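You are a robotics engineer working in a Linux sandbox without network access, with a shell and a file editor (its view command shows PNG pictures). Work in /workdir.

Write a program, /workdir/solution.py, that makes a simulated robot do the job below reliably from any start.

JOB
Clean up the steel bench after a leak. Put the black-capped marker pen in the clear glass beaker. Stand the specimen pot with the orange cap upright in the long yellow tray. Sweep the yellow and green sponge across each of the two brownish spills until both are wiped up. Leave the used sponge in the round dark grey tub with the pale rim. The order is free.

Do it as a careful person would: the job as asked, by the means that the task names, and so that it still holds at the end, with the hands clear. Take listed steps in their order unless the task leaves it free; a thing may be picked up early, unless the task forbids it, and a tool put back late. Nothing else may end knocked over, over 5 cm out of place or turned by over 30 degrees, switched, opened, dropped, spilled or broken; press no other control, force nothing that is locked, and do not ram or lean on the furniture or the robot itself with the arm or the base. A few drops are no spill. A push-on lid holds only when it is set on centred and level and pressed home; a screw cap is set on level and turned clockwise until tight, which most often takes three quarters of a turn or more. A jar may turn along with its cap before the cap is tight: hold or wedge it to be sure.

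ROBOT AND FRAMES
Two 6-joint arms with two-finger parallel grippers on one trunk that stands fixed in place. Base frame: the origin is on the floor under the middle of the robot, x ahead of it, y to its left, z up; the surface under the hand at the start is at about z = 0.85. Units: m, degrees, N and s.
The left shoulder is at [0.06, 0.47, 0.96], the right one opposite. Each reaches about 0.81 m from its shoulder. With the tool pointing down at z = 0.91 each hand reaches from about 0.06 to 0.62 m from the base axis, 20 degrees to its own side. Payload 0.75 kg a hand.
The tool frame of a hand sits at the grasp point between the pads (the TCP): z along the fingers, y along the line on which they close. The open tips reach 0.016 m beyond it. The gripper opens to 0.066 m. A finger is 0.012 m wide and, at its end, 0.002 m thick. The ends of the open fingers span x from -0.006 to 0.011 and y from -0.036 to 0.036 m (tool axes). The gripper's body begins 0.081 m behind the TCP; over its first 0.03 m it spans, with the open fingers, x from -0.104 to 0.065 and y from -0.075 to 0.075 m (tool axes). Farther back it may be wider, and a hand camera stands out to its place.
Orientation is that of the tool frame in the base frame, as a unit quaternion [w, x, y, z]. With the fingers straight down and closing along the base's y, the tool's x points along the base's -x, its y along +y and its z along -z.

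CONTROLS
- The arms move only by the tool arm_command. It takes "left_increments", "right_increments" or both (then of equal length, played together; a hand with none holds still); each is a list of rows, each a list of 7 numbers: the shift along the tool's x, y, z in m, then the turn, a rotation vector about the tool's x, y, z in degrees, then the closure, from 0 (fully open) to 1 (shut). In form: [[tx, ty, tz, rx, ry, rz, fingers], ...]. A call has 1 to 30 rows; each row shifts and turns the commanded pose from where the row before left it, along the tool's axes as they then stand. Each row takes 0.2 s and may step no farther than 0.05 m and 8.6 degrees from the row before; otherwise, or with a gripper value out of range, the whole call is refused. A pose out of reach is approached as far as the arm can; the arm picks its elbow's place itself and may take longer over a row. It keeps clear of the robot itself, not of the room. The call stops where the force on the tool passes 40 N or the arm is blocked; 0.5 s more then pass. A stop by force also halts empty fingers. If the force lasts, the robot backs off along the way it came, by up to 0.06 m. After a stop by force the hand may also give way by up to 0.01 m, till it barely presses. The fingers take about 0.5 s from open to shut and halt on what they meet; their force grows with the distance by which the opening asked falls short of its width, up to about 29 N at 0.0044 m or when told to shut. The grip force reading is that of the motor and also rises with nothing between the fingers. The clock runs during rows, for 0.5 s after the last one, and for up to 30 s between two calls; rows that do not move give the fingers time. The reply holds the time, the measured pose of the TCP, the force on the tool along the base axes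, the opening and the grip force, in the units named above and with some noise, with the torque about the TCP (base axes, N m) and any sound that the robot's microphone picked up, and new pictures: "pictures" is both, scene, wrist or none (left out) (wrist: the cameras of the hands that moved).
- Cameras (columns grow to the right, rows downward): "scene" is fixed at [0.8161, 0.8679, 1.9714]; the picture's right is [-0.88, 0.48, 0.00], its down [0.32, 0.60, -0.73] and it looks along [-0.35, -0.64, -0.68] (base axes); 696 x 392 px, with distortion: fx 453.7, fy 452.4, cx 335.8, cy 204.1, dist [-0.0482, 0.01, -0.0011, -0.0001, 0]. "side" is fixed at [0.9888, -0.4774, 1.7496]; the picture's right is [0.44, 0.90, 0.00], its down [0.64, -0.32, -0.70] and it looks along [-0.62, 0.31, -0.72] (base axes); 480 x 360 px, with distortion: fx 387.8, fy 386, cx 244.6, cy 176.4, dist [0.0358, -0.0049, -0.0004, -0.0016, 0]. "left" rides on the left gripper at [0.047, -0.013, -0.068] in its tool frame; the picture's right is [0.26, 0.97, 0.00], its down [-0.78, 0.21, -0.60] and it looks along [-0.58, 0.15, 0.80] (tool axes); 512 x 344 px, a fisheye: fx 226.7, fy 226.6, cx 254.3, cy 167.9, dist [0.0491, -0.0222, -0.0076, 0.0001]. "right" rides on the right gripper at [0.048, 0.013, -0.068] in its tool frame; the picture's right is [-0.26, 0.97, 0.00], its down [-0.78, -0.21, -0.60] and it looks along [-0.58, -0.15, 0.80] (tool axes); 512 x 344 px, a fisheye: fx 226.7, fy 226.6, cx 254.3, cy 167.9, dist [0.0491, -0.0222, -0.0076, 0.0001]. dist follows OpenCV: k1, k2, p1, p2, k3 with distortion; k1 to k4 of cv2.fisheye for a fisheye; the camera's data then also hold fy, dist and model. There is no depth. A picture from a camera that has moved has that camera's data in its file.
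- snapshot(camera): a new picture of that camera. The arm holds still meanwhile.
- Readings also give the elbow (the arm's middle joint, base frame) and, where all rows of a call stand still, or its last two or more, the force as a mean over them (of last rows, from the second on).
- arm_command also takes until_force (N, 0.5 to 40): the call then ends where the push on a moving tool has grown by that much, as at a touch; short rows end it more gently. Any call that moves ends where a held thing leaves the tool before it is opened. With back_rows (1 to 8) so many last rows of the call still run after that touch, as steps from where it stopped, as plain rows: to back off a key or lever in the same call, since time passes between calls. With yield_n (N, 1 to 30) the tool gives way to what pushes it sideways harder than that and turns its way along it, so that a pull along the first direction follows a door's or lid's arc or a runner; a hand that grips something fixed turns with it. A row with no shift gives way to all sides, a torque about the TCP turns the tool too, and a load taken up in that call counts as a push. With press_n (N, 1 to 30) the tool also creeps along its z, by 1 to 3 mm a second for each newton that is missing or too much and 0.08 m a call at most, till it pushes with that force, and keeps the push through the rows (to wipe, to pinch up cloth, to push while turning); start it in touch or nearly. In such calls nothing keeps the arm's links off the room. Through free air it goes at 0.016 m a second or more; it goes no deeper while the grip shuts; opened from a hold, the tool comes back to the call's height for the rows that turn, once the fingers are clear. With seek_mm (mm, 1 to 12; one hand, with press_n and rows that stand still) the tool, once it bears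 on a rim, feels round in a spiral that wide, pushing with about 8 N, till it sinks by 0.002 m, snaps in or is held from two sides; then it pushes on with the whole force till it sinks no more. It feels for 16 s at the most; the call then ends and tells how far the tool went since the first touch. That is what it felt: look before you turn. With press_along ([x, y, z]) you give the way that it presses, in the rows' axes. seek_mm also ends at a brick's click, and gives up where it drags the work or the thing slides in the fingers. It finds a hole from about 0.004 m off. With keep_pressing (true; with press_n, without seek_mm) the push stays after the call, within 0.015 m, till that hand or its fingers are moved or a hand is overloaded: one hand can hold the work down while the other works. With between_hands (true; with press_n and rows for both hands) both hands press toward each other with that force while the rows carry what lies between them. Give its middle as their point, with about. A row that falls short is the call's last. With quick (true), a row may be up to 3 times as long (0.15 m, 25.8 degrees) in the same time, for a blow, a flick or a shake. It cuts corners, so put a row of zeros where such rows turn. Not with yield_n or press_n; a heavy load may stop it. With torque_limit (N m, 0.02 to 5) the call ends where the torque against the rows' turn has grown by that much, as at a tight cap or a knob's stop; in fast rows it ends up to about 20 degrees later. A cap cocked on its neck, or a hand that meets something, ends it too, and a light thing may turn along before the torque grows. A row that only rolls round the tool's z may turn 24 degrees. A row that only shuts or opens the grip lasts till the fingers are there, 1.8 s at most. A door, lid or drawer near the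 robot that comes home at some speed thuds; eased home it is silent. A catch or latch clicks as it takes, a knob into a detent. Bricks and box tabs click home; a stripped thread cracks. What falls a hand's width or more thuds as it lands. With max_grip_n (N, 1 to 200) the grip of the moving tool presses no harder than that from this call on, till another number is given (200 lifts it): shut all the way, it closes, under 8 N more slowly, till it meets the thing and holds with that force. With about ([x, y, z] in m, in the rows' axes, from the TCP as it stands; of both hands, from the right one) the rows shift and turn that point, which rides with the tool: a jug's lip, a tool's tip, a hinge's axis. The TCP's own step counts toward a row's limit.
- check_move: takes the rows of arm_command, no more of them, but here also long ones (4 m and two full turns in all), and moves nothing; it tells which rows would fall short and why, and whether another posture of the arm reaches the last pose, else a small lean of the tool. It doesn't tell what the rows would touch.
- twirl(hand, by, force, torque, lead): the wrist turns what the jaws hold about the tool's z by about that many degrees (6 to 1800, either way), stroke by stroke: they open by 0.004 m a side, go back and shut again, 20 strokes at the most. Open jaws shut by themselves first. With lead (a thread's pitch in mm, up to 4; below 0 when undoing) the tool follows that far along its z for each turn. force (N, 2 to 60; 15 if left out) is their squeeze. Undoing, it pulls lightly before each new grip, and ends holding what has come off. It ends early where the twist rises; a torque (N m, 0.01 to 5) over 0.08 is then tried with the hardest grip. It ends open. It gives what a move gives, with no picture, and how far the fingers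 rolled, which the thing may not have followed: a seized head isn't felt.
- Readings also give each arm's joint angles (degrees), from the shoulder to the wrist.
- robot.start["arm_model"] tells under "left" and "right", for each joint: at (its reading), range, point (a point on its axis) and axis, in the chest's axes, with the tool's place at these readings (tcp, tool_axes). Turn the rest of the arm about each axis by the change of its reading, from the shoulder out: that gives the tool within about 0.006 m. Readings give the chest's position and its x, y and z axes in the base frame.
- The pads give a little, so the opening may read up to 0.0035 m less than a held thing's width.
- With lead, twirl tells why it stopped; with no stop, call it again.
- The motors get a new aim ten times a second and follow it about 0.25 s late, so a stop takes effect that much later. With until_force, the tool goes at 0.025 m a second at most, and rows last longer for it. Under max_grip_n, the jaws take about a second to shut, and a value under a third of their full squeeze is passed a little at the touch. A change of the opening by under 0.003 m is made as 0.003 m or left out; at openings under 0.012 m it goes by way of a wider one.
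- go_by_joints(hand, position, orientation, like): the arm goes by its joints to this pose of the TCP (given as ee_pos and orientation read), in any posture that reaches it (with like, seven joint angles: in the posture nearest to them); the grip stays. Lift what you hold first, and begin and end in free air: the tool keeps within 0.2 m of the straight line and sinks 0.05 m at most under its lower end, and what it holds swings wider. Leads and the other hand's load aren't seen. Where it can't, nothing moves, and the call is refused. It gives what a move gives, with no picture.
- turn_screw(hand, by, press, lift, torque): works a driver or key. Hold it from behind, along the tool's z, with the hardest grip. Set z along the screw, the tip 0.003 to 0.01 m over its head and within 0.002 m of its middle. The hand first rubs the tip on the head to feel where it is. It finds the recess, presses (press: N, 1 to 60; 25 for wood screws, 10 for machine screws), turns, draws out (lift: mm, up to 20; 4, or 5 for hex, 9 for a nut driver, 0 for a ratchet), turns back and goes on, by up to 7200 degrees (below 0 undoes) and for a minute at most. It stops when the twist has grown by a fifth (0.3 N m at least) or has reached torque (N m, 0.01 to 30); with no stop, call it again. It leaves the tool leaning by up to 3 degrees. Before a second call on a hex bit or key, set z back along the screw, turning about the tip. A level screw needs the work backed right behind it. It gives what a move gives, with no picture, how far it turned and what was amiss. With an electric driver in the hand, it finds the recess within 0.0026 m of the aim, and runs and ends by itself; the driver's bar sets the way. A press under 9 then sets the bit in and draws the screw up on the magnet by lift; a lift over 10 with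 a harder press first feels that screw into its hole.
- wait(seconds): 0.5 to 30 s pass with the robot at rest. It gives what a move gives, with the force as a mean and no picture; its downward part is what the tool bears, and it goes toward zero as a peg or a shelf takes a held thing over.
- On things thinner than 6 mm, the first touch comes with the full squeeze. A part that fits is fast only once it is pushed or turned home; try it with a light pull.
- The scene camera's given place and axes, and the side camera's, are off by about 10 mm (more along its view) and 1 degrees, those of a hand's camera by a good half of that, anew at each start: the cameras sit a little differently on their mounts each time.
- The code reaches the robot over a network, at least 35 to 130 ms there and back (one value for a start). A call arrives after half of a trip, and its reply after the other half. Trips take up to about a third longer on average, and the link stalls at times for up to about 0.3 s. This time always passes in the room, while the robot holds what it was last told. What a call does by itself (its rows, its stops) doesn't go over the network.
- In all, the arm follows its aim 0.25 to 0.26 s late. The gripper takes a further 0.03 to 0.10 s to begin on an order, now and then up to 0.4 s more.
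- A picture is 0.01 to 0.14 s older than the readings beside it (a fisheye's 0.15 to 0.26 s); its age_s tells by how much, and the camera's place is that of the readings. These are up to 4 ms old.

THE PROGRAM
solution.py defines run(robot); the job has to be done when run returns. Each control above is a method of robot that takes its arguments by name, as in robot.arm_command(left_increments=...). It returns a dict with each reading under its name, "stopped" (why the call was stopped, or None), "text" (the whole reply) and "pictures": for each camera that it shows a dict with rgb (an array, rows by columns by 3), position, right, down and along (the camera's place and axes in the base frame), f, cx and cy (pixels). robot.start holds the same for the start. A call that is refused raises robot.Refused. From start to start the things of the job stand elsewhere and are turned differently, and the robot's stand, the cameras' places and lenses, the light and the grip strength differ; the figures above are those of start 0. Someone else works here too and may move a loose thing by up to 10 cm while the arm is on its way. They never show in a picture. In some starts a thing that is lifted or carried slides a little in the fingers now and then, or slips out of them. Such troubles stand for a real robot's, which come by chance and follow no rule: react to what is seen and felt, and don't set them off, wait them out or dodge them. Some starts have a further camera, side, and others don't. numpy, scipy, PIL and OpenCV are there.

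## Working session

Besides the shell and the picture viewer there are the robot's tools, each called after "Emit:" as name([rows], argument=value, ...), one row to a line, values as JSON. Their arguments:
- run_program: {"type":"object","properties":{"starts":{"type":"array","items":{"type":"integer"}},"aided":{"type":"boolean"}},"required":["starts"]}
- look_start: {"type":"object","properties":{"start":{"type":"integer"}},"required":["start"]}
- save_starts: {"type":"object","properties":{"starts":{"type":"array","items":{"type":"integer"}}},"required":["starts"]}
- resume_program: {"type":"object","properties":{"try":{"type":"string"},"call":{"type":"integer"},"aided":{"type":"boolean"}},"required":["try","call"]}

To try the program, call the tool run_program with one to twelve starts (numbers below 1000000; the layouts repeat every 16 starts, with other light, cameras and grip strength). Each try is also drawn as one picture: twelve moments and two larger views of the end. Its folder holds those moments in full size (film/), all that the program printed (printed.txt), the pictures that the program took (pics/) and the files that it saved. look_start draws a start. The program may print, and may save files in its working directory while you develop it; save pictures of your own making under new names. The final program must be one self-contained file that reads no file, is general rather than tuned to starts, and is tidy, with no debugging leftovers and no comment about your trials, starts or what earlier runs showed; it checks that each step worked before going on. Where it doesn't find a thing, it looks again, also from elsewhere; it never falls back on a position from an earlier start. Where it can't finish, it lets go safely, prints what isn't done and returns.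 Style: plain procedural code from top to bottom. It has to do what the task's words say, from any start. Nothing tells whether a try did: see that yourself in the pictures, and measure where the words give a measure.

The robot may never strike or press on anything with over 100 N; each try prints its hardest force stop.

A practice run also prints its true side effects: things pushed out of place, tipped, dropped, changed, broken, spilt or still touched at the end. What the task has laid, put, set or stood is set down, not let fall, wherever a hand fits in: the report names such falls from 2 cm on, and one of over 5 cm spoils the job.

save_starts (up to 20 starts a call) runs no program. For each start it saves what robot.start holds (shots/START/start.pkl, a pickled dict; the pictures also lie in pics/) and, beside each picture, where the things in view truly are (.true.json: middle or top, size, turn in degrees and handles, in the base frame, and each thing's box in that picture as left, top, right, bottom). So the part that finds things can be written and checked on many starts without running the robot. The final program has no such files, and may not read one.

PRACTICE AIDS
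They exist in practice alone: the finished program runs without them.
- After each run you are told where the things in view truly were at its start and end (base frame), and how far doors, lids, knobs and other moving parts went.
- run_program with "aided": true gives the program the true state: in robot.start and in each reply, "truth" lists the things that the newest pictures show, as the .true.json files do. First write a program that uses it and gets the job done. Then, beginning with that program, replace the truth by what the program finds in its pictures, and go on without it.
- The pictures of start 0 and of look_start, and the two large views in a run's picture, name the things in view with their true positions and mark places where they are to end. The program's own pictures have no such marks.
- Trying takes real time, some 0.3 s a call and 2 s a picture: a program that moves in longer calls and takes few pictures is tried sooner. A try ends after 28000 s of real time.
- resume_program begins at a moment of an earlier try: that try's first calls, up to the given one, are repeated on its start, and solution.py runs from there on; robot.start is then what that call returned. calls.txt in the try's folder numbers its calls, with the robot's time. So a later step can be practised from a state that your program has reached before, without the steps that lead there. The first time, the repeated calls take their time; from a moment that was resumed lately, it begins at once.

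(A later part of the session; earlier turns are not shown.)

```bash
cd /workdir && cat src/50_camera.py src/60_find.py
```

```text
# ---------------------------------------------------------------- cameras

def unit(v):
    return v / np.linalg.norm(v, axis=-1, keepdims=True)


def project(pic, points):
    c = (points - pic['at']) @ pic['axes']
    off = np.hypot(c[..., 0], c[..., 1]) + 1e-9
    radius = np.interp(np.arctan2(off, c[..., 2]), pic['angles'], pic['radii'], right=9.0)
    return c[..., :2] * (radius / off)[..., None] * pic['focal'] + pic['middle']


def sample(image, pixels, outside=0):
    pixels = pixels.astype(np.float32)
    return cv2.remap(image, pixels[..., 0], pixels[..., 1], cv2.INTER_LINEAR, borderValue=outside)


def silhouette(points, eye):
    """The corners of a convex body's outline, in order, as seen from the eye."""
    d = unit(points - eye)
    z = unit(d.mean(0))
    x = unit(np.cross(z, [0.31, 0.83, 0.46]))
    flat = np.column_stack([d @ x, d @ np.cross(z, x)]) / np.maximum(d @ z, 0.02)[:, None]
    return points[cv2.convexHull(flat.astype(np.float32), returnPoints=False).ravel()]


def meet(body, eye, rays):
    """Which of the rays from the eye meet a convex body."""
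    corners = silhouette(body, eye) - eye
    return (rays @ np.cross(corners, np.roll(corners, -1, 0)).astype(np.float32).T > 0).all(-1)


def covered(pic, points, margin=2):
    """The pixels that a convex body covers."""
    inside = meet((points - pic['at']) @ pic['axes'], np.zeros(3), pic['rays'])
    return cv2.dilate(np.uint8(inside), np.ones((2 * margin + 1,) * 2, np.uint8)) > 0


def read_picture(raw):
    """A camera's geometry, with its picture white-balanced."""
    u, _, v = np.linalg.svd(np.column_stack([raw['right'], raw['down'], raw['along']]))
    k = raw.get('dist', np.zeros(5))
    fisheye = raw.get('model') == 'fisheye'
    angles = np.linspace(0, 1.3 if fisheye else 1.05, 500)
    t = angles if fisheye else np.tan(angles)
    radii = t * np.polyval([k[3], k[2], k[1], k[0], 1] if fisheye else [k[4], k[1], k[0], 1], t * t)
    focal, middle = np.array([raw['f'], raw.get('fy', raw['f'])]), np.array([raw['cx'], raw['cy']])
    rgb = np.asarray(raw['rgb'], np.float32)
    flat = (np.stack(np.meshgrid(np.arange(rgb.shape[1]), np.arange(rgb.shape[0])), -1) - middle) / focal
    off = np.linalg.norm(flat, axis=-1) + 1e-9
    angle = np.interp(off, radii, angles)
    rays = np.dstack([flat * (np.sin(angle) / off)[..., None], np.cos(angle)]).astype(np.float32)
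    high, low = rgb.max(-1), rgb.min(-1)
    grey = (high > 90) & (high < 240) & (low > 0.8 * high)
    if grey.sum() > 500:
        cast = np.median(rgb[grey] / rgb[grey].mean(-1, keepdims=True), 0)
        rgb = np.minimum(rgb / cast, 255 / cast.max())
    return {'at': np.array(raw['position'], float), 'axes': u @ v, 'angles': angles, 'radii': radii, 'focal': focal,
            'middle': middle, 'rays': rays, 'rgb': cv2.GaussianBlur(rgb, (0, 0), 0.7),
            'hidden': (off > 1.11) & fisheye, 'hand': None}


def foam_mask(pic, expected):
    """A squeezed sponge has no fixed shape: its pixels are the patch of its colours that fills most of its place."""
    foam = cv2.morphologyEx(np.uint8(colour_score(pic, 'foam') > 0.55), cv2.MORPH_CLOSE, np.ones((13, 13), np.uint8))
    labels = cv2.connectedComponents(foam)[1]
    counts = np.bincount(labels[expected], minlength=2)[1:]
    if counts.max() < 0.2 * expected.sum():
        return expected
    mask = np.zeros(labels.shape, np.uint8)
    cv2.fillConvexPoly(mask, cv2.convexHull(cv2.findNonZero(np.uint8(labels == counts.argmax() + 1))), 1)
    return cv2.dilate(mask, np.ones((11, 11), np.uint8)) > 0


def attach_to_hand(pic, hand):
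    """Correct a hand camera's place by its measured mount, and mask the fingers and what they hold."""
    place, axes = tcp(hand)
    shift, twist = rig[hand]['mount']
    pic.update(hand=hand, at=pic['at'] + axes @ shift, axes=axes @ twist @ axes.T @ pic['axes'])
    for side in (-1, 1):
        points = place + finger_points(opening(hand), side) @ axes.T
        pic['hidden'] = pic['hidden'] | covered(pic, points[:12]) | covered(pic, points[8:], 4)
    pic['fingers'] = pic['hidden']
    held = rig[hand]['held']
    if held:
        load = covered(pic, place + load_points(held) @ axes.T, 3)
        pic['hidden'] = pic['hidden'] | (foam_mask(pic, load) if held['name'] == 'sponge' else load)
    rig[hand]['view'] = dict(pic, at=(pic['at'] - place) @ axes, axes=axes.T @ pic['axes'])
    return pic


def share_in_view(hand, pose, points):
    """The share of the points that the hand's camera would see from a pose, past its fingers and its load."""
    view = rig[hand]['view']
    return (sample(np.float32(view['hidden']), project(view, (points - pose[0]) @ pose[1])[None], 1) == 0).mean()


def snapshot(camera):
    rig['reply'] = rig['robot'].wait(seconds=0.5)
    return read_picture(rig['robot'].snapshot(camera=camera)['pictures'][camera])


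def look(camera):
    pic = snapshot(camera)
    return attach_to_hand(pic, camera) if camera in HANDS else pic


# ---------------------------------------------------------------- fitting outlines

def outline_of(body, beside=None):
    """A function that gives points and tangents along a convex body's outline from an eye, where no other overlaps."""
    def outline(eye):
        corners = silhouette(body, eye)
        sides = np.roll(corners, -1, 0) - corners
        rays = unit(corners - eye)
        ends = np.r_[0, np.cumsum(np.linalg.norm(np.roll(rays, -1, 0) - rays, axis=1) + 1e-9)]
        at = np.interp((np.arange(80) + 0.5) / 80 * ends[-1], ends, np.arange(len(ends)))
        i = at.astype(int)
        points = corners[i] + (at - i)[:, None] * sides[i]
        bare = slice(None) if beside is None else ~meet(beside, eye, points - eye)
        return points[bare], unit(sides[i])[bare]
    return outline


def fit_outline(pic, score, outline, centre, axes, spread, reaches=(12, 7, 4, 2), contrast=0.25, line=False):
    """Move a body until its outline lies where the score drops (or, with line, peaks).

    The spread tells how far it is expected to shift (m) and to turn (degrees) about each base axis. Returns its
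    pose, the share of the outline that is in view, and the share of that which the picture bears out.
    """
    hidden = pic['hidden'].astype(np.float32)
    spread = np.r_[spread[:3], np.radians(spread[3:])]
    change = np.zeros(6)

    def placed(x, points):
        return centre + x[:3] + points @ (Rotation.from_rotvec(x[3:]).as_matrix() @ axes).T

    for span in reaches:
        now = Rotation.from_rotvec(change[3:]).as_matrix() @ axes
        points, tangents = outline((pic['at'] - centre - change[:3]) @ now)
        pixels = project(pic, placed(change, points))
        ahead = project(pic, placed(change, points + 1e-4 * tangents)) - pixels
        normals = unit(ahead[:, ::-1] * [1, -1] + 1e-12)
        steps = np.arange(-span - 2, span + 2.1, 0.5)
        track = pixels[:, None] + steps[:, None] * normals[:, None]
        profile, blocked = sample(score, track), sample(hidden, track, 1) > 0
        if line:
            edge = profile[:, 4:-4]
        else:
            edge = (profile[:, :-8] + profile[:, 2:-6] - profile[:, 6:-2] - profile[:, 8:]) / 2
        blocked = blocked[:, :-8] | blocked[:, 4:-4] | blocked[:, 8:]
        edge = np.where(blocked, 0, edge)
        best = (edge * (1 - 0.3 * (steps[4:-4] / span) ** 2)).argmax(1)
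        in_view = ~blocked[:, 2 * span]
        found = edge[np.arange(len(best)), best] > contrast
        if not line:
            colours = sample(pic['rgb'], track)
            slope = np.linalg.norm(colours[:, 2:-6] - colours[:, 6:-2], axis=-1)
            best = (slope * (np.abs(np.arange(slope.shape[1]) - best[:, None]) <= 2)).argmax(1)
        edges = pixels + steps[4:-4][best, None] * normals
        if found.sum() < 6:
            return {'centre': centre, 'axes': axes, 'in_view': in_view.mean(), 'support': 0.0}

        def misses(x):
            return ((project(pic, placed(x, points)) - edges) * normals).sum(1)

        def residuals(x):
            miss = misses(x)[found]
            soft = max(0.7, span / 3)
            return np.r_[np.sign(miss) * np.sqrt(np.log1p((miss / soft) ** 2)), x / spread]

        change = least_squares(residuals, change, x_scale=spread, method='lm', max_nfev=70).x
    good = found & in_view & (np.abs(misses(change)) < 1.5)
    return {'centre': centre + change[:3], 'axes': Rotation.from_rotvec(change[3:]).as_matrix() @ axes,
            'in_view': in_view.mean(), 'support': good.sum() / max(in_view.sum(), 1)}


def fingertip_outline(width):
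    """Points and tangents along the edges by which the hand's camera sees the two fingertips."""
    points, tangents = [], []
    for side in (-1, 1):
        corners = np.array([[0.0145, 0.0181, -0.0218], [0.0065, 0.003, TIP], [0.0065, 0.001, TIP],
                            [-0.0033, 0.001, TIP], [-0.0269, 0.0072, -0.0518]]) + [0.001, width / 2, 0]
        corners[:, 1] *= side
        for i, shares in ((0, np.linspace(0, 0.93, 16)), (2, np.linspace(0.15, 0.85, 8)), (3, np.linspace(0.05, 1, 20))):
            edge = corners[i + 1] - corners[i]
            points += [corners[i] + t * edge for t in shares]
            tangents += [unit(-side * edge)] * len(shares)
    return np.array(points), np.array(tangents)


def measure_mount(hand, pics):
    """Find from the open fingers how the hand's camera really sits. The last picture is of the present pose."""
    place, axes = tcp(hand)
    pic = dict(pics[-1], at=(pics[-1]['at'] - place) @ axes, axes=axes.T @ pics[-1]['axes'])
    brightest = np.max([p['rgb'].max(-1) for p in pics], 0)
    dark = np.clip((140 - brightest) / 60, 0, 1)
    points, tangents = fingertip_outline(opening(hand))
    fits = [fit_outline(pic, dark, lambda eye: (points - pic['at'], tangents), pic['at'] + [dx, 0, dz], np.eye(3),
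                        [0.01, 0.01, 0.015, 0.5, 0.5, 0.5], (30, 20, 12, 6, 3, 2))
            for dx in (-0.005, 0.005) for dz in (-0.008, 0.008)]
    fit = max(fits, key=lambda f: f['support'])
    if fit['support'] > 0.6:
        rig[hand]['mount'] = (pic['at'] - fit['centre']) @ fit['axes'], fit['axes'].T
    return fit['support']
# ---------------------------------------------------------------- finding the things

def ring(radius, zs=(0.0,), count=40):
    a = np.linspace(0, 2 * np.pi, count, endpoint=False)
    return np.vstack([np.column_stack([radius * np.cos(a), radius * np.sin(a), np.full(count, z)]) for z in zs])


def rounded_box(length, width, zs, radius):
    corners = grid([radius - length / 2, length / 2 - radius], [radius - width / 2, width / 2 - radius], [0.0])
    return np.vstack([ring(radius, zs, 16) + corner for corner in corners])


def rod(radius, xs):
    return ring(radius, xs, 20)[:, [2, 0, 1]]


# The forms in which the things can rest on the bench, and the height of each one's origin. Its x is along its length.
HEIGHT = {'sponge': 0.882, 'sponge on edge': 0.915, 'pot': 0.9145, 'lying pot': 0.871, 'pen': 0.859, 'beaker': 0.945,
          'tray': 0.886, 'tub': 0.99, 'rack': 0.9}
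SPONGE_PAD = rounded_box(0.095, 0.065, (-0.007, 0.0), 0.007)
SPONGE = rounded_box(0.095, 0.065, (-0.032, 0.0), 0.007)
SPONGE_ON_EDGE = rounded_box(0.095, 0.032, (-0.065, 0.0), 0.004)
POT_CAP = ring(0.021, (-0.0065, 0.0065))
LYING_CAP, LYING_BODY = rod(0.021, (-0.0065, 0.0065)), rod(0.0195, (0.0065, 0.0645))
PEN = rod(0.009, (-0.0675, 0.0675))
BEAKER_RIM = ring(0.0345)
TRAY = grid(np.linspace(-0.117, 0.117, 9), [-0.0275, 0.0275], [-0.036, 0.0])
TUB_RIM, TUB_MOUTH = ring(0.106), ring(0.076)
RIMS = {'tray': TRAY[TRAY[:, 2] == 0], 'beaker': BEAKER_RIM, 'tub': TUB_MOUTH}
RACK = grid([-0.074, 0.074], [-0.037, 0.037], [-0.05, 0.0])


def ramp(value, low, high):
    return np.clip((value - low) / (high - low), 0, 1)


def colour_score(pic, colour):
    """From 0 to 1: how much each pixel looks like this colour."""
    if colour not in pic:
        hue, saturation, value = cv2.split(cv2.cvtColor(pic['rgb'], cv2.COLOR_RGB2HSV))
        red, green, blue = cv2.split(pic['rgb'])
        if colour == 'green':
            score = ramp(np.minimum(green - red, 1.5 * (green - blue)) / (green + 20), 0.04, 0.26)
        elif colour == 'orange':
            score = ramp(saturation, 0.12, 0.48) * ramp(np.abs(wrap(hue - 22)), 22, 15) * ramp(value, 70, 130)
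            bleached = ramp(np.abs(saturation - 0.35), 0.25, 0.1) * ramp(np.abs(hue - 40), 17, 12)
            score = np.maximum(score, bleached * ramp(value / value.max(), 0.95, 0.98))
        elif colour == 'yellow':
            score = ramp(saturation, 0.25, 0.7) * ramp(np.abs(hue - 46), 18, 11) * ramp(value, 25, 50)
        elif colour == 'foam':
            score = np.maximum(colour_score(pic, 'green'), ramp(saturation, 0.2, 0.5) * ramp(np.abs(hue - 55), 17, 12))
        elif colour == 'blue':
            score = ramp(saturation, 0.25, 0.6) * ramp(np.abs(hue - 217), 20, 12)
        elif colour == 'tan':
            score = ramp(saturation, 0.06, 0.3) * ramp(np.abs(hue - 36), 32, 22) * ramp(value, 80, 120)
        elif colour == 'vivid':
            score = colour_score(pic, 'orange') * ramp(saturation, 0.15, 0.7) * ramp(value, 110, 190)
        elif colour == 'dark':
            score = np.log(150 / (value + 15))
        else:
            around = cv2.morphologyEx(value, cv2.MORPH_CLOSE, np.ones((9, 9), np.uint8))
            score = ramp(1 - value / (around + 5), 0.04, 0.4) * ramp(value, 20, 50)
        pic[colour] = score.astype(np.float32)
    return pic[colour]


CELL = 0.002
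MAP_XY = np.stack(np.meshgrid(np.arange(0.1, 0.8, CELL), np.arange(-0.85, 0.85, CELL)), -1)
OFFSETS = CELL * np.stack(np.meshgrid(np.arange(-24, 25), np.arange(-24, 25)), -1)


def top_view(pic, score, height):
    """The score laid onto the level plane at this height, and where that plane is in view."""
    pixels = project(pic, np.dstack([MAP_XY, np.full(MAP_XY.shape[:2], height)]))
    steep = pic['at'][2] - height > 0.3 * np.linalg.norm(MAP_XY - pic['at'][:2], axis=-1)
    in_view = steep & (sample(pic['hidden'].astype(np.float32), pixels, 1) == 0)
    return sample(score, pixels) * in_view, in_view


def in_work_area(points):
    """Within the arms' reach, and in front of the row of equipment in which the tube rack stands."""
    back = world['rack']['centre'][0] - 0.02 if 'rack' in world else 0.74
    nearest = np.min([np.linalg.norm(points[..., :2] - SHOULDER[h][:2], axis=-1) for h in HANDS], 0)
    return (points[..., 0] < back) & (nearest < 0.78)


def patches(mask, smallest, largest):
    """Connected patches of a top view with an area (m2) in this range: their points, middle and long direction."""
    count, labels, stats, _ = cv2.connectedComponentsWithStats(mask.astype(np.uint8))
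    found = []
    for i in sorted(range(1, count), key=lambda i: -stats[i, 4]):
        if smallest < stats[i, 4] * CELL ** 2 < largest:
            points = MAP_XY[labels == i]
            middle, size, angle = cv2.minAreaRect(points.astype(np.float32))
            found.append({'points': points, 'middle': np.array(middle), 'yaw': angle + 90 * (size[1] > size[0])})
    return found[:8]


def peaks(match, count):
    """The cells of a top view's highest peaks within the work area."""
    match, found = match * in_work_area(MAP_XY), []
    while len(found) < count and match.max() > 0.02:
        found.append(np.unravel_index(match.argmax(), match.shape))
        match[np.linalg.norm(MAP_XY - MAP_XY[found[-1]], axis=-1) < 0.025] = 0
    return found


def mean_over(view, window):
    """A top view averaged over a window, which is given on OFFSETS."""
    return cv2.filter2D(view, -1, np.float32(window) / window.sum())


def mean_over_ring(view, inner, outer):
    radius = np.linalg.norm(OFFSETS, axis=-1)
    return mean_over(view, (radius >= inner) & (radius < outer))


def fit_resting(pic, form, score, outline, middle, yaw, **options):
    """Fit a thing that rests on the bench. Height and tilt give a little, since the camera's pose is not exact."""
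    centre = np.array([middle[0], middle[1], HEIGHT[form]])
    give = 0.004 + 0.03 * np.linalg.norm((centre - pic['at'])[:2]) if pic['hand'] else 0.002
    tilt = 1.5 if pic['hand'] else 0.3
    fit = fit_outline(pic, score, outline, centre, turn(2, yaw), [0.04, 0.04, give, tilt, tilt, 25], **options)
    fit.update(form=form, yaw=bearing(fit['axes'][:, 0]))
    if abs(fit['centre'][2] - centre[2]) > 0.016 + 3 * give or fit['axes'][2, 2] < np.cos(np.radians(11)):
        fit['support'] = 0.0
    return fit


def mean_inside(pic, image, fit, points):
    """Mean of an image over points of a fitted thing, as far as they are in view."""
    pixels = project(pic, fit['centre'] + points @ fit['axes'].T)[None]
    in_view = sample(pic['hidden'].astype(np.float32), pixels, 1) == 0
    return sample(image, pixels)[in_view].mean() if in_view.any() else np.nan


def last_place(name):
    return [(world[name]['centre'], world[name]['yaw'])] if name in world else []


def coloured_candidates(pic, name, form, colour, body, areas, fill=0.5):
    """Fits of a one-coloured body, begun at each patch of its colour and at the place where it last was."""
    score = colour_score(pic, colour)
    view = top_view(pic, score, HEIGHT[form] + body[:, 2].mean())[0]
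    mask = cv2.morphologyEx(np.uint8(view > 0.55), cv2.MORPH_CLOSE, np.ones((3, 3), np.uint8))
    seeds = [(p['middle'], p['yaw']) for p in patches(mask, *areas)] + last_place(name)
    if form == 'pot':
        seeds += [(MAP_XY[cell], 0) for cell in peaks(mean_over_ring(view, 0, 0.019) - 0.7 * mean_over_ring(view, 0.027, 0.035), 3)]
    spans = (25, 14, 8, 4, 2) if pic['hand'] else (6, 4, 2)
    fits = [fit_resting(pic, form, score, outline_of(body), middle, yaw, reaches=spans) for middle, yaw in seeds]
    inner = body.mean(0) + 0.6 * (body - body.mean(0))
    return [f for f in fits if not mean_inside(pic, score, f, inner) < fill]


def pot_candidates(pic):
    """The pot is known by its orange cap. If it has fallen over, its dark body lies beside that."""
    fits = coloured_candidates(pic, 'pot', 'pot', 'orange', POT_CAP, (0.0006, 0.006))
    if any(f['support'] > 0.93 and f['in_view'] > 0.8 for f in fits):
        return fits
    vivid = colour_score(pic, 'vivid')
    dark = np.float32(ramp(pic['rgb'][..., 2], 150, 90) * ramp(pic['rgb'][..., 0], 200, 160))
    band, body = grid([-0.003, 0.002], [-0.008, 0.0, 0.008], [0.02]), grid([0.025, 0.04, 0.055], [-0.01, 0.0, 0.01], [0.0])
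    outline, spans = outline_of(LYING_CAP, LYING_BODY), (16, 10, 6, 3, 2) if pic['hand'] else (5, 3, 2)
    for cell in peaks(mean_over_ring(top_view(pic, vivid ** 4, HEIGHT['lying pot'] + 0.01)[0], 0, 0.018), 2):
        middle = np.r_[MAP_XY[cell], HEIGHT['lying pot']]
        darkness = [mean_inside(pic, dark, {'centre': middle, 'axes': turn(2, yaw)}, body) for yaw in range(0, 360, 20)]
        for yaw in 20 * np.argsort(-np.nan_to_num(darkness))[:5]:
            fit = fit_resting(pic, 'lying pot', vivid, outline, middle, yaw, reaches=spans, contrast=0.2)
            if mean_inside(pic, vivid, fit, band) > 0.6 and mean_inside(pic, dark, fit, body) > 0.25:
                fits.append(fit)
    return fits


def sponge_candidates(pic):
    """The sponge is known by its green pad, or by its whole outline where the pad isn't on top."""
    fits = coloured_candidates(pic, 'sponge', 'sponge', 'green', SPONGE_PAD, (0.0015, 0.012), 0.3)
    if not any(f['support'] > 0.8 and f['in_view'] > 0.5 for f in fits):
        for form, body in (('sponge', SPONGE), ('sponge on edge', SPONGE_ON_EDGE)):
            fits += coloured_candidates(pic, 'sponge', form, 'foam', body, (0.002, 0.016))
    return fits


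def pen_outline(eye):
    """Points and tangents round the pen's black cap and black plug, where the white barrel doesn't hide them."""
    facing = unit(eye * [0, 1, 1])
    length, side = np.array([1.0, 0, 0]), np.cross([1.0, 0, 0], facing)
    points, tangents = [], []
    for inner, outer, radius, count in ((0.02, 0.0675, 0.009, 14), (-0.0605, -0.0675, 0.008, 2)):
        way = np.sign(outer)
        beyond = way * (eye[0] - outer) > 0
        for s in (-1, 1):
            points += [x * length + s * radius * side for x in np.linspace(inner, outer, count + 2)[1:-1]]
            tangents += [s * length] * count
        for x, r, flip, sense in ((inner, 0.009, 1, way), (outer, 0.008, -1 if beyond else 1, -way)):
            for a in np.linspace(-1.1, 1.1, 7):
                points.append(x * length + r * (flip * np.cos(a) * facing + np.sin(a) * side))
                tangents.append(sense * (np.cos(a) * side - flip * np.sin(a) * facing))
    return np.array(points), -np.array(tangents)


def looks_like_pen(pic, fit):
    light = pic['rgb'].min(-1)
    cap, barrel = (mean_inside(pic, light, fit, grid(np.linspace(a, b, 8), [-0.005, 0.0, 0.005], [0.004]))
                   for a, b in ((0.03, 0.06), (-0.05, 0.005)))
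    return barrel > 110 and cap < 0.65 * barrel


def pen_match(view, yaw):
    """At each place: how far a bar is darker than both its flanks and than a light bar in line with it."""
    bar = mean_over(view, (np.abs(OFFSETS @ turn(2, yaw)[:2, :2]) < [0.017, 0.006]).all(-1))

    def at(x, y):
        return np.roll(bar, tuple(np.int32(np.round(turn(2, yaw)[:2, :2] @ [-x, -y] / CELL))), (1, 0))

    cap, barrel = at(0.042, 0), np.maximum(at(-0.003, 0), at(-0.04, 0))
    match = np.minimum(cap - np.maximum(at(0.042, -0.02), at(0.042, 0.02)), 0.5 * (cap - barrel))
    return match + np.minimum(np.minimum(at(-0.02, -0.02), at(-0.02, 0.02)) - barrel, 0.4)


def pen_candidates(pic):
    """The pen is a black cap in line with a white barrel and a black plug."""
    dark = colour_score(pic, 'dark')
    view = top_view(pic, dark, HEIGHT['pen'])[0]
    match = np.array([pen_match(view, yaw) for yaw in range(0, 360, 10)])
    seeds = [(MAP_XY[cell], 10 * match[:, cell[0], cell[1]].argmax()) for cell in peaks(match.max(0), 20)]
    seeds = [(middle, yaw) for middle, yaw in seeds
             if looks_like_pen(pic, {'centre': np.r_[middle, HEIGHT['pen']], 'axes': turn(2, yaw)})][:4] + last_place('pen')
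    spans = (14, 9, 6, 3, 2) if pic['hand'] else (4, 3, 2)
    fits = [fit_resting(pic, 'pen', dark, pen_outline, middle, yaw, reaches=spans, contrast=0.18) for middle, yaw in seeds]
    return [f for f in fits if looks_like_pen(pic, f)]


def beaker_candidates(pic):
    """Of the glass only the rim shows well: a thin dark ring with the plain bench behind it."""
    line = colour_score(pic, 'line')
    view = top_view(pic, line, HEIGHT['beaker'])[0]
    match = 2 * mean_over_ring(view, 0.0325, 0.0365) - mean_over_ring(view, 0.023, 0.029) - mean_over_ring(view, 0.04, 0.046)
    seeds = [(MAP_XY[cell], 0) for cell in peaks(match, 4)] + last_place('beaker')
    fits = [fit_resting(pic, 'beaker', line, outline_of(BEAKER_RIM), middle, 0, reaches=(7, 4, 2), line=True)
            for middle, _ in seeds]
    return [f for f in fits if mean_inside(pic, line, f, np.vstack([ring(0.028), ring(0.041)]))
            < 0.35 * mean_inside(pic, line, f, BEAKER_RIM)]


def tub_candidates(pic):
    """The tub is a wide dark mouth inside a pale ring."""
    dark = np.float32(ramp(pic['rgb'].max(-1), 150, 70))
    mask = cv2.morphologyEx(np.uint8(top_view(pic, dark, HEIGHT['tub'])[0] > 0.5), cv2.MORPH_OPEN, np.ones((7, 7), np.uint8))
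    seeds = [(p['middle'], 0) for p in patches(mask, 0.005, 0.025)] + last_place('tub')
    spans = (40, 20, 10, 5, 3) if pic['hand'] else (8, 4, 2)
    fits = [fit_resting(pic, 'tub', dark, outline_of(TUB_MOUTH), middle, 0, reaches=spans) for middle, _ in seeds]
    return [f for f in fits if mean_inside(pic, dark, f, ring(0.092)) < 0.3 and mean_inside(pic, dark, f, ring(0.069)) > 0.7]


def tray_candidates(pic):
    return coloured_candidates(pic, 'tray', 'tray', 'yellow', TRAY, (0.006, 0.05), 0.2)


def rack_candidates(pic):
    return coloured_candidates(pic, 'rack', 'rack', 'blue', RACK, (0.005, 0.035))


def candidates(pic, name):
    return {'pot': pot_candidates, 'sponge': sponge_candidates, 'pen': pen_candidates, 'beaker': beaker_candidates,
            'tub': tub_candidates, 'tray': tray_candidates, 'rack': rack_candidates}[name](pic)
```

```bash
cd /workdir && cat src/70_track.py src/75_spill.py; cat src/80_act.py | sed -n 1,230p
```

```text
# ---------------------------------------------------------------- keeping track of the things

SURE = {'rack': 0.6, 'tub': 0.7, 'tray': 0.7, 'beaker': 0.78, 'pot': 0.9, 'sponge': 0.85, 'pen': 0.8}
SYMMETRY = {'rack': 180, 'tray': 180, 'sponge': 180, 'sponge on edge': 180, 'pen': 360, 'lying pot': 360}


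def apart(a, b):
    return np.linalg.norm((a['centre'] - b['centre'])[:2])


def turned(a, b):
    """Degrees by which a thing is turned from one sighting to another."""
    return wrap(b['yaw'] - a['yaw'], SYMMETRY[b['form']]) if b['form'] in SYMMETRY else 0.0


def alike(a, b):
    return a['form'] == b['form'] and apart(a, b) < 0.042 and abs(turned(a, b)) < 20


def resting(form, place, yaw, doubt=0.01):
    return {'form': form, 'centre': np.r_[place[:2], HEIGHT[form]], 'yaw': yaw * (form in SYMMETRY), 'doubt': doubt}


def doubt(pic, point):
    """About how far off a picture places this point."""
    return 0.003 + (0.06 * np.sum((point - pic['at']) ** 2) / (pic['at'][2] - BENCH) if pic['hand'] else 0.022)


def sighting(pic, name):
    """The best fit that convinces on its own, or a fair one that lies where the thing was. Else None."""
    old, good = world.get(name), []
    for fit in candidates(pic, name):
        if name == 'tray' and old and fit['in_view'] < 0.6:     # with its ends hidden it can't be placed lengthways
            fit['centre'] = fit['centre'] - along(fit['yaw']) * ((fit['centre'] - old['centre']) @ along(fit['yaw']))
        fit['expected'] = old is not None and alike(old, fit)
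        if fit['expected']:
            enough = 0.18 if name in ('tray', 'tub') else 0.3
            convincing = fit['support'] > SURE[name] - 0.2 * min(2 * fit['in_view'], 1) and fit['in_view'] > enough
        else:
            convincing = fit['support'] > SURE[name] and fit['in_view'] > 0.8
        if convincing and (name == 'rack' or in_work_area(fit['centre'])):
            good.append(fit)
    if not good:
        return None
    fit = max(good, key=lambda f: f['support'] * np.sqrt(f['in_view']))
    fit['yaw'] = old['yaw'] + turned(old, fit) if fit['expected'] else fit['yaw'] * (fit['form'] in SYMMETRY)
    fit['doubt'] = doubt(pic, fit['centre']) / fit['in_view']
    return fit


def agree(name, pics):
    """Place a thing where most of the pictures put it."""
    world.pop(name, None)
    fits = [fit for fit in (sighting(pic, name) for pic in pics) if fit]
    groups = [[g for g in fits if alike(f, g)] for f in fits]
    if groups:
        group = max(groups, key=lambda group: sum(f['support'] ** 4 / f['doubt'] for f in group))
        weights = [f['doubt'] ** -2 for f in group]
        centre = np.average([f['centre'] for f in group], 0, weights)
        yaw = group[0]['yaw'] + np.average([turned(group[0], f) for f in group], 0, weights)
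        world[name] = resting(group[0]['form'], centre, yaw, sum(weights) ** -0.5)


def refresh(pic, name):
    """Take a thing to be where this picture shows it. Returns the sighting."""
    fit = sighting(pic, name)
    if fit:
        world[name] = dict(world[name], lost=False, **fit)
    return fit


def update(pic, target):
    """Refresh the target, and any other thing that the picture shows better than before or in a new place."""
    for name in [n for n in SURE if n not in (target, 'rack') and n in world and not world[n].get('away')]:
        old = world[name]
        old['doubt'] *= 1.1
        fit = sighting(pic, name) if np.linalg.norm(old['centre'] - pic['at']) < 0.42 else None
        if fit and (fit['doubt'] < old['doubt'] if fit['expected'] else apart(fit, old) < 0.14):
            world[name] = dict(old, **resting(fit['form'], fit['centre'], fit['yaw'], fit['doubt']))
    return refresh(pic, target)


def obstacles(ignore=()):
    """What stands on the bench, as blocks."""
    sizes = {'tub': (0.99, 0.108, (0, 0)), 'tray': (0.892, 0, (0.122, 0.028)), 'beaker': (0.945, 0.038, (0, 0)),
             'pot': (0.925, 0.021, (0, 0)), 'lying pot': (0.892, 0.021, (0.05, 0)), 'pen': (0.868, 0.009, (0.06, 0)),
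             'sponge': (0.882, 0, (0.048, 0.033)), 'sponge on edge': (0.915, 0, (0.048, 0.016))}
    if world.get('beaker', {}).get('filled'):
        sizes['beaker'] = (0.985, 0.065, (0, 0))
    things = [world[name] for name in sizes if name in world and name not in ignore]
    blocks = [block(thing['centre'], *sizes[thing['form']], thing['yaw']) for thing in things if not thing.get('away')]
    if 'rack' in world:
        x, y = world['rack']['centre'][:2]
        blocks += [block([x, y], 0.957, 0, (0.028, 0.065)),                  # its tubes
                   block([x + 0.46, y], 0.9, 0, (0.5, 1.5)),                 # racks and dishes beside it
                   block([x + 0.44, y - 0.48], 0.885, 0, (0.5, 0.09)),       # turntable
                   block([x + 0.56, y], 1.0, 0, (0.5, 1.5)),                 # instruments behind
                   block([x + 0.48, y - 1.08], 1.2, 0, (0.5, 0.5))]          # wire loops and incubator
    return blocks
# ---------------------------------------------------------------- finding the spills

def stains(pic, level, smallest):
    """Brownish patches on the bare bench."""
    score = colour_score(pic, 'tan').copy()
    for name, radius, top in (('pot', 0.035, 0.925), ('sponge', 0.068, 0.915), ('tub', 0.12, 0.995)):
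        if name in world and not world[name].get('away'):
            score[covered(pic, np.r_[world[name]['centre'][:2], 0] + ring(radius, (BENCH - 0.02, top), 12))] = 0
    view, in_view = top_view(pic, score, BENCH)
    mask = (view > level) & in_work_area(MAP_XY + [0.04, 0])
    if 'tray' in world:
        mask &= footprint_gap(MAP_XY, block(world['tray']['centre'], 0, 0, (0.122, 0.028), world['tray']['yaw'])) > 0.05
    found = patches(cv2.morphologyEx(np.uint8(mask), cv2.MORPH_CLOSE, np.ones((5, 5), np.uint8)), smallest, 0.01)
    unseen = MAP_XY[cv2.morphologyEx(np.uint8(in_view), cv2.MORPH_GRADIENT, np.ones((3, 3), np.uint8)) > 0]
    for patch in found:
        patch['whole'] = np.linalg.norm(unseen[:, None] - patch['points'][::7], axis=-1).min(initial=1) > 0.006
        patch['doubt'] = doubt(pic, np.r_[patch['middle'], BENCH])
    return found


def find_spills(pics):
    """The two brownish patches on which the pictures agree best, each as the points that it covers and those left to wipe."""
    found = [patch for pic in pics for patch in stains(pic, 0.45, 0.0008)]
    spills = []
    while found and len(spills) < 2:
        groups = [[q for q in found if np.linalg.norm(q['middle'] - p['middle']) < 0.05] for p in found]
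        group = max(groups, key=lambda group: sum(len(p['points']) for p in group))
        weights = [(len(p['points']) / p['doubt']) ** 2 * (1 if p['whole'] else 0.1) for p in group]
        middle = np.average([p['middle'] for p in group], 0, weights)
        best = group[np.argmax(weights)]
        points = best['points'] + middle - best['middle']
        spills.append({'points': points, 'left': points})
        found = [p for p in found if np.linalg.norm(p['middle'] - middle) > 0.07]
    return spills
# ---------------------------------------------------------------- going and looking

PARK = {'left': (np.array([0.32, 0.47, 1.14]), tool_axes(0, 0)), 'right': (np.array([0.32, -0.47, 1.14]), tool_axes(0, 0))}
SURVEY = {'right': ((0.3, -0.35, 10, 0), (0.3, -0.14, 20, 0), (0.38, -0.2, 15, 10)),    # x, y, heading, lean
          'left': ((0.3, 0.13, -20, 0), (0.39, 0.19, -15, 10), (0.37, 0.32, -10, 0), (0.44, 0.44, 0, 0), (0.29, 0.45, 0, 0))}


def load_points(held):
    return None if held is None else held['centre'] + GRIP[held['form']]['shape'] @ held['axes'].T


def holder(name):
    return next((hand for hand in HANDS if rig[hand]['held'] and rig[hand]['held']['name'] == name), None)


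def way_to(hand, pose):
    return route(hand, tcp(hand), pose, obstacles(), opening(hand), load_points(rig[hand]['held']))


def go(hand, pose):
    """Go round the obstacles to a pose, with the other arm out of the way."""
    other = HANDS[hand == 'left']
    if pose is not PARK[hand] and np.linalg.norm(tcp(other)[0] - PARK[other][0]) > 0.03:
        go(other, PARK[other])
    poses, room = way_to(hand, pose)
    if room < 0:
        raise Trouble('no clear way for the %s hand' % hand)
    move(hand, poses)


def go_to_best(hand, options):
    """Go to the cheapest of the options (cost, pose, details) to which there is a way. Returns its details.

    Poses from which the work has gone wrong before cost more.
    """
    def total(option):
        place, axes = option[1]
        return option[0] + 3 * sum(np.linalg.norm(place - p) < 0.03 and np.linalg.norm(axes - a) < 0.7 for p, a in rig['shunned'])

    for _, pose, details in sorted([option for option in options if option[0] < np.inf], key=total)[:12]:
        if way_to(hand, pose)[1] > 0.003:
            rig['chosen'] = pose
            go(hand, pose)
            return details
    raise Trouble('no room for the %s hand to work in' % hand)


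def look_at(hand, points, distance=0.17, unlike=None):
    """Take a picture from where the points are best in view, and not from a place near to unlike."""
    middle, options = points.mean(0), []
    blocks, load = obstacles(), load_points(rig[hand]['held'])
    for heading in bearing(middle - SHOULDER[hand]) + np.arange(-90, 91, 30):
        for lean in (-12, 0, 15, 30):
            for aside in (0.0, -0.1, 0.1) if rig[hand]['held'] else (0.0,):
                axes = tool_axes(heading, lean)
                pose = middle - axes @ [0, aside, distance], axes
                cost = strain(hand, [pose], blocks, opening(hand), load) + abs(lean) / 15
                cost += 20 * (1 - share_in_view(hand, pose, points)) + np.linalg.norm(axes - tcp(hand)[1]) / 2
                if unlike is not None:
                    cost += 60 * max(0.13 - np.linalg.norm(pose[0] - unlike), 0)
                options.append((cost, pose, None))
    go_to_best(hand, options)
    return look(hand)


def peer_at(hand, points):
    """Take a picture from a pose near the present one at which the load hides least of the points."""
    (place, axes), options = tcp(hand), []
    heading, lean = heading_and_lean(axes)
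    blocks, load = obstacles(), load_points(rig[hand]['held'])
    for shift in grid(np.arange(-0.08, 0.09, 0.04), np.arange(-0.08, 0.09, 0.04), [0.0, 0.05]):
        for change in (-30, -15, 0, 15, 30):
            pose = place + turn(2, heading) @ shift, tool_axes(heading, lean + change)
            cost = 20 * (1 - share_in_view(hand, pose, points)) + 20 * np.linalg.norm(shift) + abs(change) / 20
            options.append((cost, pose))
    options = sorted(options, key=lambda option: option[0])[:120]
    go_to_best(hand, [(cost + strain(hand, [pose], blocks, opening(hand), load), pose, None) for cost, pose in options])
    return look(hand)


def sweep(hand):
    """Pictures of the hand's half of the bench; the first ones also serve to measure how its camera sits."""
    pics, plain = [], [read_picture(rig['robot'].start['pictures'][hand])]
    aside = (0, 1, -1)[rig['surveys'] % 3]
    for x, y, heading, lean in SURVEY[hand]:
        go(hand, (np.array([x, y + 0.03 * aside, 1.13]), tool_axes(heading + 25 * aside, lean)))
        plain.append(snapshot(hand))
        if not rig[hand]['measured'] and len(plain) > 2:
            rig[hand]['measured'] = measure_mount(hand, plain) > 0.8
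        pics.append((plain[-1], rig['reply']))
    now = rig['reply']
    for pic, rig['reply'] in pics:
        attach_to_hand(pic, hand)
    rig['reply'] = now
    return [pic for pic, _ in pics]


def fixed_pictures():
    return [look(camera) for camera in rig['robot'].start['pictures'] if camera not in HANDS]


def survey(names):
    """Look over the whole bench, each time from other places, and place these things anew. Returns the pictures."""
    pics = sweep('right') + sweep('left') + fixed_pictures()
    rig['surveys'] += 1
    for name in names:
        agree(name, pics)
    return pics


def nearest_hand(point):
    return min(HANDS, key=lambda hand: np.linalg.norm(point[:2] - SHOULDER[hand][:2]))


def find_again(name):
    """Look for a thing round the place where it last was, then all over the bench."""
    if name in world:
        point = np.r_[world.pop(name)['centre'][:2], BENCH]
        hand = nearest_hand(point)
        pics = [look_at(hand, point + ring(0.09, count=12), 0.24)]
        pics.append(look_at(hand, point + ring(0.09, count=12), 0.24, tcp(hand)[0]))
        agree(name, pics + fixed_pictures())
    if name not in world and rig['surveys'] < 7:
        survey([name])
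    if name not in world:
        raise Trouble('the %s is nowhere to be seen' % name)


def locate(name):
    """A thing as it was last seen; one that has been missed is looked for first."""
    if name not in world or world[name].get('lost'):
        find_again(name)
    return world[name]


def confirmed(name, test):
    """Whether one of up to three pictures of a thing, taken from different places, passes the test."""
    hand = nearest_hand(locate(name)['centre'])
    for count in range(3):
        points = world[name]['centre'] + ring(0.04, count=8)
        pic = look_at(hand, points, 0.13, tcp(hand)[0]) if count else look(hand)
        if update(pic, name) and test(pic):
            return True
    return False


def is_inside(name, vessel, test):
    """Whether a thing that was last seen at a vessel, and is now neither held nor on the bench, shows in it."""
    thing = world.get(name, {})
    if holder(name) or not thing.get('lost') or vessel not in world or apart(thing, world[vessel]) > 0.15:
        return False
    thing['away'] = confirmed(vessel, test)
    return thing['away']


def rim_of(name):
    return world[name]['centre'] + RIMS[name] @ turn(2, world[name]['yaw']).T


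def home_in(hand, name, path_for):
    """From the first pose of a path to its second, which follow the thing as the hand's camera sees it.

    Where a load hides most of a vessel's rim, the hand first looks at it from aside.
    """
    held = rig[hand]['held']
    if held and share_in_view(hand, tcp(hand), rim_of(name)) < 0.45:
        if not update(peer_at(hand, rim_of(name)), name):
            world[name]['lost'] = True
            raise Trouble('the %s is not where it was' % name)
        go(hand, path_for(world[name])[0])
    for step in range(6):
        before = world[name]
        pic = look(hand)
        if held:
            measure_load(hand, pic)
        if not update(pic, name) and not (held and share_in_view(hand, tcp(hand), rim_of(name)) < 0.45):
            world[name]['lost'] = True
            raise Trouble('the %s is not where it was' % name)
        if not alike(before, world[name]) or (step and apart(before, world[name]) > 0.025):
            raise Trouble('the %s has been moved' % name)
        path = path_for(world[name])
        off = path[1][0] - tcp(hand)[0]
        if step and np.linalg.norm(off[:2]) < 0.002 + 0.002 * step and abs(off[2]) < 0.01:
            return path
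        reach(hand, path[1])
    raise Trouble('the hand does not come to rest over the %s' % name)


# ---------------------------------------------------------------- taking hold

# For each form: the opening on the way in and when shut, the squeeze, the opening read in a hold, its outer points.
POT_SHAPE = np.vstack([ring(0.021, (0.0065, -0.0065), 12), ring(0.017, (-0.035, -0.0645), 12)])
GRIP = {'pot': {'open': OPEN, 'shut': 0.0, 'force': 18, 'reads': (0.028, 0.047), 'shape': POT_SHAPE},
        'pen': {'open': 0.046, 'shut': 0.0, 'force': 22, 'reads': (0.011, 0.025),
                'shape': ring(0.009, np.linspace(-0.0675, 0.0675, 7), 6)[:, [2, 0, 1]]},
        'sponge': {'open': OPEN, 'shut': 0.038, 'force': 200, 'reads': (0.03, 0.05),
                   'shape': grid(np.linspace(-0.0475, 0.0475, 5), [-0.0325, 0, 0.0325], [-0.032, 0])},
        'sponge on edge': {'open': OPEN, 'shut': 0.014, 'force': 200, 'reads': (0.008, 0.028),
                           'shape': grid(np.linspace(-0.0475, 0.0475, 5), [-0.016, 0.016], [-0.065, -0.032, 0])}}


def grasps(form):
    """Ways to take a thing: the heading from its own, the lean, how far ahead of its middle, and a cost."""
    if form == 'pot':
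        return [{'turn': t, 'lean': lean, 'shift': 0.0, 'cost': abs(lean - 15) / 15}
                for t in range(0, 360, 15) for lean in (5, 15, 25, 35, 45)]
    if form == 'pen':
        return [{'turn': t, 'lean': lean, 'shift': shift, 'cost': abs(lean - 25) / 15 + t / 180}
                for t in (0, 180) for lean in (-15, 0, 10, 20, 30) for shift in (-0.05, -0.02, 0.02)]
    return [{'turn': t, 'lean': lean, 'shift': 0.0, 'side': side, 'cost': abs(lean - 20) / 15}
            for t in (0, 180) for lean in (0, 10, 20, 28, 36) for side in (-1, 1)]


def grasp_path(thing, grasp):
    """Two poses to look from, and the poses from there to the hold.

    The flat sponge is as wide as the open fingers. So the hand rolls aside, puts one finger down beside it, nudges it
    with that finger and meanwhile rolls level, which brings the other finger down clear of its edge.
    """
    heading = thing['yaw'] + grasp['turn']
    axes = tool_axes(heading, grasp['lean'])
    point = thing['centre'] + grasp['shift'] * along(heading)
    if thing['form'] != 'sponge':
        depth, back = {'pot': (0.002, 0.042), 'pen': (0.009, 0.03), 'sponge on edge': (-0.022, 0.055)}[thing['form']]
        hold = point - axes @ [0.002, 0, depth], axes
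        return [shifted(hold, back=back + 0.06), shifted(hold, back=back), hold]
    side, path = grasp['side'], []
    point = point + 0.008 * np.tan(np.radians(grasp['lean'])) * along(heading)
    for gap, depth, roll in ((0.008, -0.008, 18), (0.008, 0.008, 18), (-0.0015, 0.008, 16), (-0.001, 0.008, 9),
                             (-0.001, 0.008, 0), (-0.001, 0.019, 0)):
```

```bash
cd /workdir && sed -n 231,450p src/80_act.py
```

```text
        rolled = Rotation.from_rotvec(np.radians(-side * roll) * along(heading)).as_matrix() @ axes
        tip = point + side * (0.0325 + gap) * along(heading + 90) - depth * UP
        path.append((tip - rolled @ [0.003, side * 0.034, TIP], rolled))
    return [shifted(path[-1], back=0.11)] + path


def hold_of(name, thing, pose):
    """A thing's pose in the axes of a tool that has shut on it."""
    heading = heading_and_lean(pose[1])[0]
    yaw = heading + 180 * round(wrap(thing['yaw'] - heading) / 180) * (SYMMETRY.get(thing['form']) == 360)
    return {'name': name, 'form': thing['form'], 'centre': (thing['centre'] - pose[0]) @ pose[1] * [1, 0, 1],
            'axes': pose[1].T @ turn(2, yaw)}


def pose_with(held, centre, heading, lean):
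    """The tool's pose that puts the middle of its load there."""
    axes = tool_axes(heading, lean)
    return centre - axes @ held['centre'], axes


def lean_for(up):
    """The lean at which this direction in the tool's axes points up."""
    return np.degrees(np.arctan2(-up[0], -up[2]))


def measure_load(hand, pic):
    """A pen can turn and slide in the fingers: fit it anew, if they don't hide its far end."""
    held, (place, axes) = rig[hand]['held'], tcp(hand)
    if held['name'] != 'pen':
        return
    local = dict(rig[hand]['view'], hidden=pic['fingers'])
    pivot, fits = np.array([0.002, 0, 0.01]), []
    for pitch in (0, -8, 8, -18, 18, -30, 30):
        centre = pivot + turn(1, pitch) @ (held['centre'] - pivot)
        fits.append(fit_outline(local, colour_score(pic, 'dark'), pen_outline, centre, turn(1, pitch) @ held['axes'],
                                [0.006, 0.002, 0.006, 2, 6, 2], (12, 7, 4, 2), 0.18))
    fit = max(fits, key=lambda f: f['support'] * (f['in_view'] > 0.55))
    if fit['support'] > 0.7 and fit['in_view'] > 0.55:
        held.update(centre=fit['centre'], axes=fit['axes'])


def straddle(hand, grasp):
    """Get the fingers down on both sides of the flat sponge. If the second one dents its top, nudge it again."""
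    for stages in ((2, 3, 4, 5), (3, 3, 4, 5), (3, 3, 4, 5)):
        for stage in stages:
            move_through(hand, [grasp_path(world['sponge'], grasp)[stage]])
            fit = refresh(look(hand), 'sponge')
        if fit and fit['support'] > 0.9:
            break
    move_through(hand, [grasp_path(world['sponge'], grasp)[6]])


def pick(hand, name, options):
    """Take a thing with the best of these grasps (cost, grasp) and lift it."""
    form = world[name]['form']
    set_fingers(hand, GRIP[form]['open'])
    grasp = go_to_best(hand, [(cost, grasp_path(world[name], g)[0], g) for cost, g in options])
    path = home_in(hand, name, lambda thing: grasp_path(thing, grasp))
    if clearance(hand, path[2:], obstacles([name]), opening(hand)) < 0:
        raise Trouble('no room for the fingers at the %s' % name)
    if form == 'pen':
        move_through(hand, [shifted(path[2], up=0.008)])
        lower(hand, shifted(path[2], up=-0.014))
        move(hand, [shifted(tcp(hand), up=0.001)])
    elif form == 'sponge':
        straddle(hand, grasp)
    else:
        reach(hand, path[2])
    set_fingers(hand, GRIP[form]['shut'], GRIP[form]['force'])
    rig[hand]['held'] = hold_of(name, world[name], tcp(hand))
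    world[name]['away'] = True
    if not grips(hand):
        raise Trouble('the fingers missed the %s' % name)
    move_through(hand, [shifted(tcp(hand), up=0.045)])
    measure_load(hand, look(hand))


def let_go(hand):
    """Stop pressing, open the fingers, and note the thing where they held it."""
    follow(hand, [tcp(hand)])
    held, (place, axes) = rig[hand]['held'], tcp(hand)
    rig[hand]['held'] = None
    set_fingers(hand, OPEN)
    world[held['name']] = resting(held['form'], place + axes @ held['centre'], bearing((axes @ held['axes'])[:, 0]))


def sponge_clings(hand):
    """Whether foam shows right at a fingertip or fills much of the picture, and isn't the sponge lying below."""
    pic, (place, axes) = look(hand), tcp(hand)
    foam = np.float32(colour_score(pic, 'foam') > 0.55)
    beside = place + grid([0.003], [-0.03, 0.03], [0.012, 0.016, 0.02]) @ axes.T
    touching = sample(cv2.blur(foam, (7, 7)), project(pic, beside)[None]).max() > 0.5
    return (foam.mean() > 0.1 or touching) and not refresh(pic, 'sponge')


def shed_sponge(hand):
    """Let the sponge go. Foam catches on a finger that is drawn off slowly, so the hand is snatched away."""
    held, low = rig[hand]['held'], tcp(hand)
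    let_go(hand)
    for twist in (12, -12, 20, -20, None):
        away = 0.1 * unit(UP @ tcp(hand)[1] - UP)
        command(hand, [[*away.tolist(), 0.0, 0.0, 0.0, 0.0], [0.0] * 7], quick=True)
        if not sponge_clings(hand):
            return
        if twist:
            follow(hand, straight(tcp(hand), low) + straight(low, (low[0], turn(2, twist) @ low[1])), True)
    set_fingers(hand, GRIP[held['form']]['shut'])
    rig[hand]['held'] = held
    world['sponge']['away'] = True
    raise Trouble('the sponge clings to the fingers')


def set_down(hand, pose):
    """Lower the load until it rests at about this pose."""
    move_through(hand, [shifted(pose, up=0.016)])
    if not lower(hand, shifted(pose, up=-0.025)):
        raise Trouble('nothing bears the %s' % rig[hand]['held']['name'])


def put_on_bench(hand, spots):
    """Lay or stand the load at the best of these spots (cost, spot), and draw the hand away."""
    held = rig[hand]['held']
    pose = go_to_best(hand, [(extra + cost, shifted(pose, up=0.045), pose)
                             for extra, spot in spots for cost, pose in bench_poses(hand, held, spot)])
    set_down(hand, pose)
    if held['name'] == 'sponge':
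        shed_sponge(hand)
    else:
        let_go(hand)
        move_through(hand, [shifted(tcp(hand), back=0.04), shifted(tcp(hand), back=0.08, up=0.02)])


def bench_poses(hand, held, spot):
    """Poses, with their cost, that rest a load at a spot."""
    lean = lean_for(held['axes'][:, 2])
    if held['form'] == 'pot':
        headings = bearing(spot['centre'] - SHOULDER[hand]) + np.arange(-150, 151, 30)
    else:
        ahead = bearing((tool_axes(0, lean) @ held['axes'])[:, 0])
        headings = spot['yaw'] - ahead + np.arange(0, 360, SYMMETRY[held['form']])
    poses = [pose_with(held, spot['centre'], heading, lean) for heading in headings]
    blocks = obstacles([held['name']])
    return [(strain(hand, [pose, shifted(pose, back=0.08, up=0.02)], blocks, OPEN, load_points(held)), pose) for pose in poses]


def rated_grasps(hand, name, thing, use):
    """The grasps that are possible, cheapest first, with the cost of what is then done with that hold."""
    blocks, rated = obstacles([name]), []
    for grasp in grasps(thing['form']):
        path = grasp_path(thing, grasp)
        cost = grasp['cost'] + strain(hand, path[:3] + path[-1:], blocks, GRIP[thing['form']]['open'])
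        if cost < np.inf:
            rated.append((cost + use(hand, hold_of(name, thing, path[-1])), grasp))
    return sorted([option for option in rated if option[0] < np.inf], key=lambda option: option[0])


def remembered(use):
    """The same cost function, worked out once for each kind of hold."""
    known = {}

    def cost(hand, held):
        key = hand, tuple(np.round(held['centre'], 3) + 0), tuple(np.round(held['axes'][:, 0], 2) + 0)
        if key not in known:
            known[key] = use(hand, held)
        return known[key]
    return cost


def free_spots(name, hand):
    """Clear places on the bench that lie handy for this hand and near to the thing."""
    form, back = world[name]['form'], world['rack']['centre'][0] - 0.11
    points = grid(np.arange(world['front'], max(back, world['front'] + 0.01), 0.03), np.arange(-0.3, 0.5, 0.03), [HEIGHT[form]])
    gaps = np.min([footprint_gap(points, b) for b in obstacles([name])]
                  + [np.linalg.norm(points[:, None, :2] - spill['left'][::9], axis=-1).min(1, initial=1) + 0.02
                     for spill in world['spills']], 0)
    reaches = [np.linalg.norm((points - SHOULDER[h])[:, :2], axis=1) for h in (hand, nearest_hand(world[name]['centre']))]
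    costs = np.maximum(0.12 - gaps, 0) + sum(np.maximum(r - 0.52, 0) + np.maximum(0.3 - r, 0) for r in reaches)
    costs += 0.1 * np.linalg.norm(points - world[name]['centre'], axis=1)
    turns = (0, -35, 35, 90) if form in SYMMETRY else (0,)
    return [resting(form, points[i], bearing(points[i] - SHOULDER[hand]) + t)
            for i in np.argsort(costs)[:10] if gaps[i] > 0.07 for t in turns]


def spots_for(hand, name, use):
    """Free spots on the bench, each with the cost of taking the thing from there."""
    return [(min([cost for cost, _ in rated_grasps(hand, name, spot, use)], default=np.inf), spot)
            for spot in free_spots(name, hand)]


def take(hand, name, use):
    """Have a thing in this hand, in a hold that suits its use, and return that hold.

    If the thing lies badly for that, either hand first moves it to a better spot.
    """
    use, other = remembered(use), holder(name)
    if other == hand and use(hand, rig[hand]['held']) < 25:
        return rig[hand]['held']
    if other:
        put_on_bench(other, spots_for(hand, name, use))
    for _ in range(3):
        direct = rated_grasps(hand, name, locate(name), use)
        least, relay = direct[0][0] - 6 if direct else np.inf, None
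        for after, spot in spots_for(hand, name, use) if least > 2 else []:
            for carrier in HANDS if after < least else []:
                first = rated_grasps(carrier, name, world[name],
                                     remembered(lambda h, held: min(cost for cost, _ in bench_poses(h, held, spot))))
                if first and first[0][0] + after < least:
                    least, relay = first[0][0] + after, (carrier, first, spot)
        if relay is None:
            break
        pick(relay[0], name, relay[1])
        put_on_bench(relay[0], [(0, relay[2])])
    if not direct:
        raise Trouble('no way to take the %s' % name)
    pick(hand, name, direct)
    return rig[hand]['held']
```

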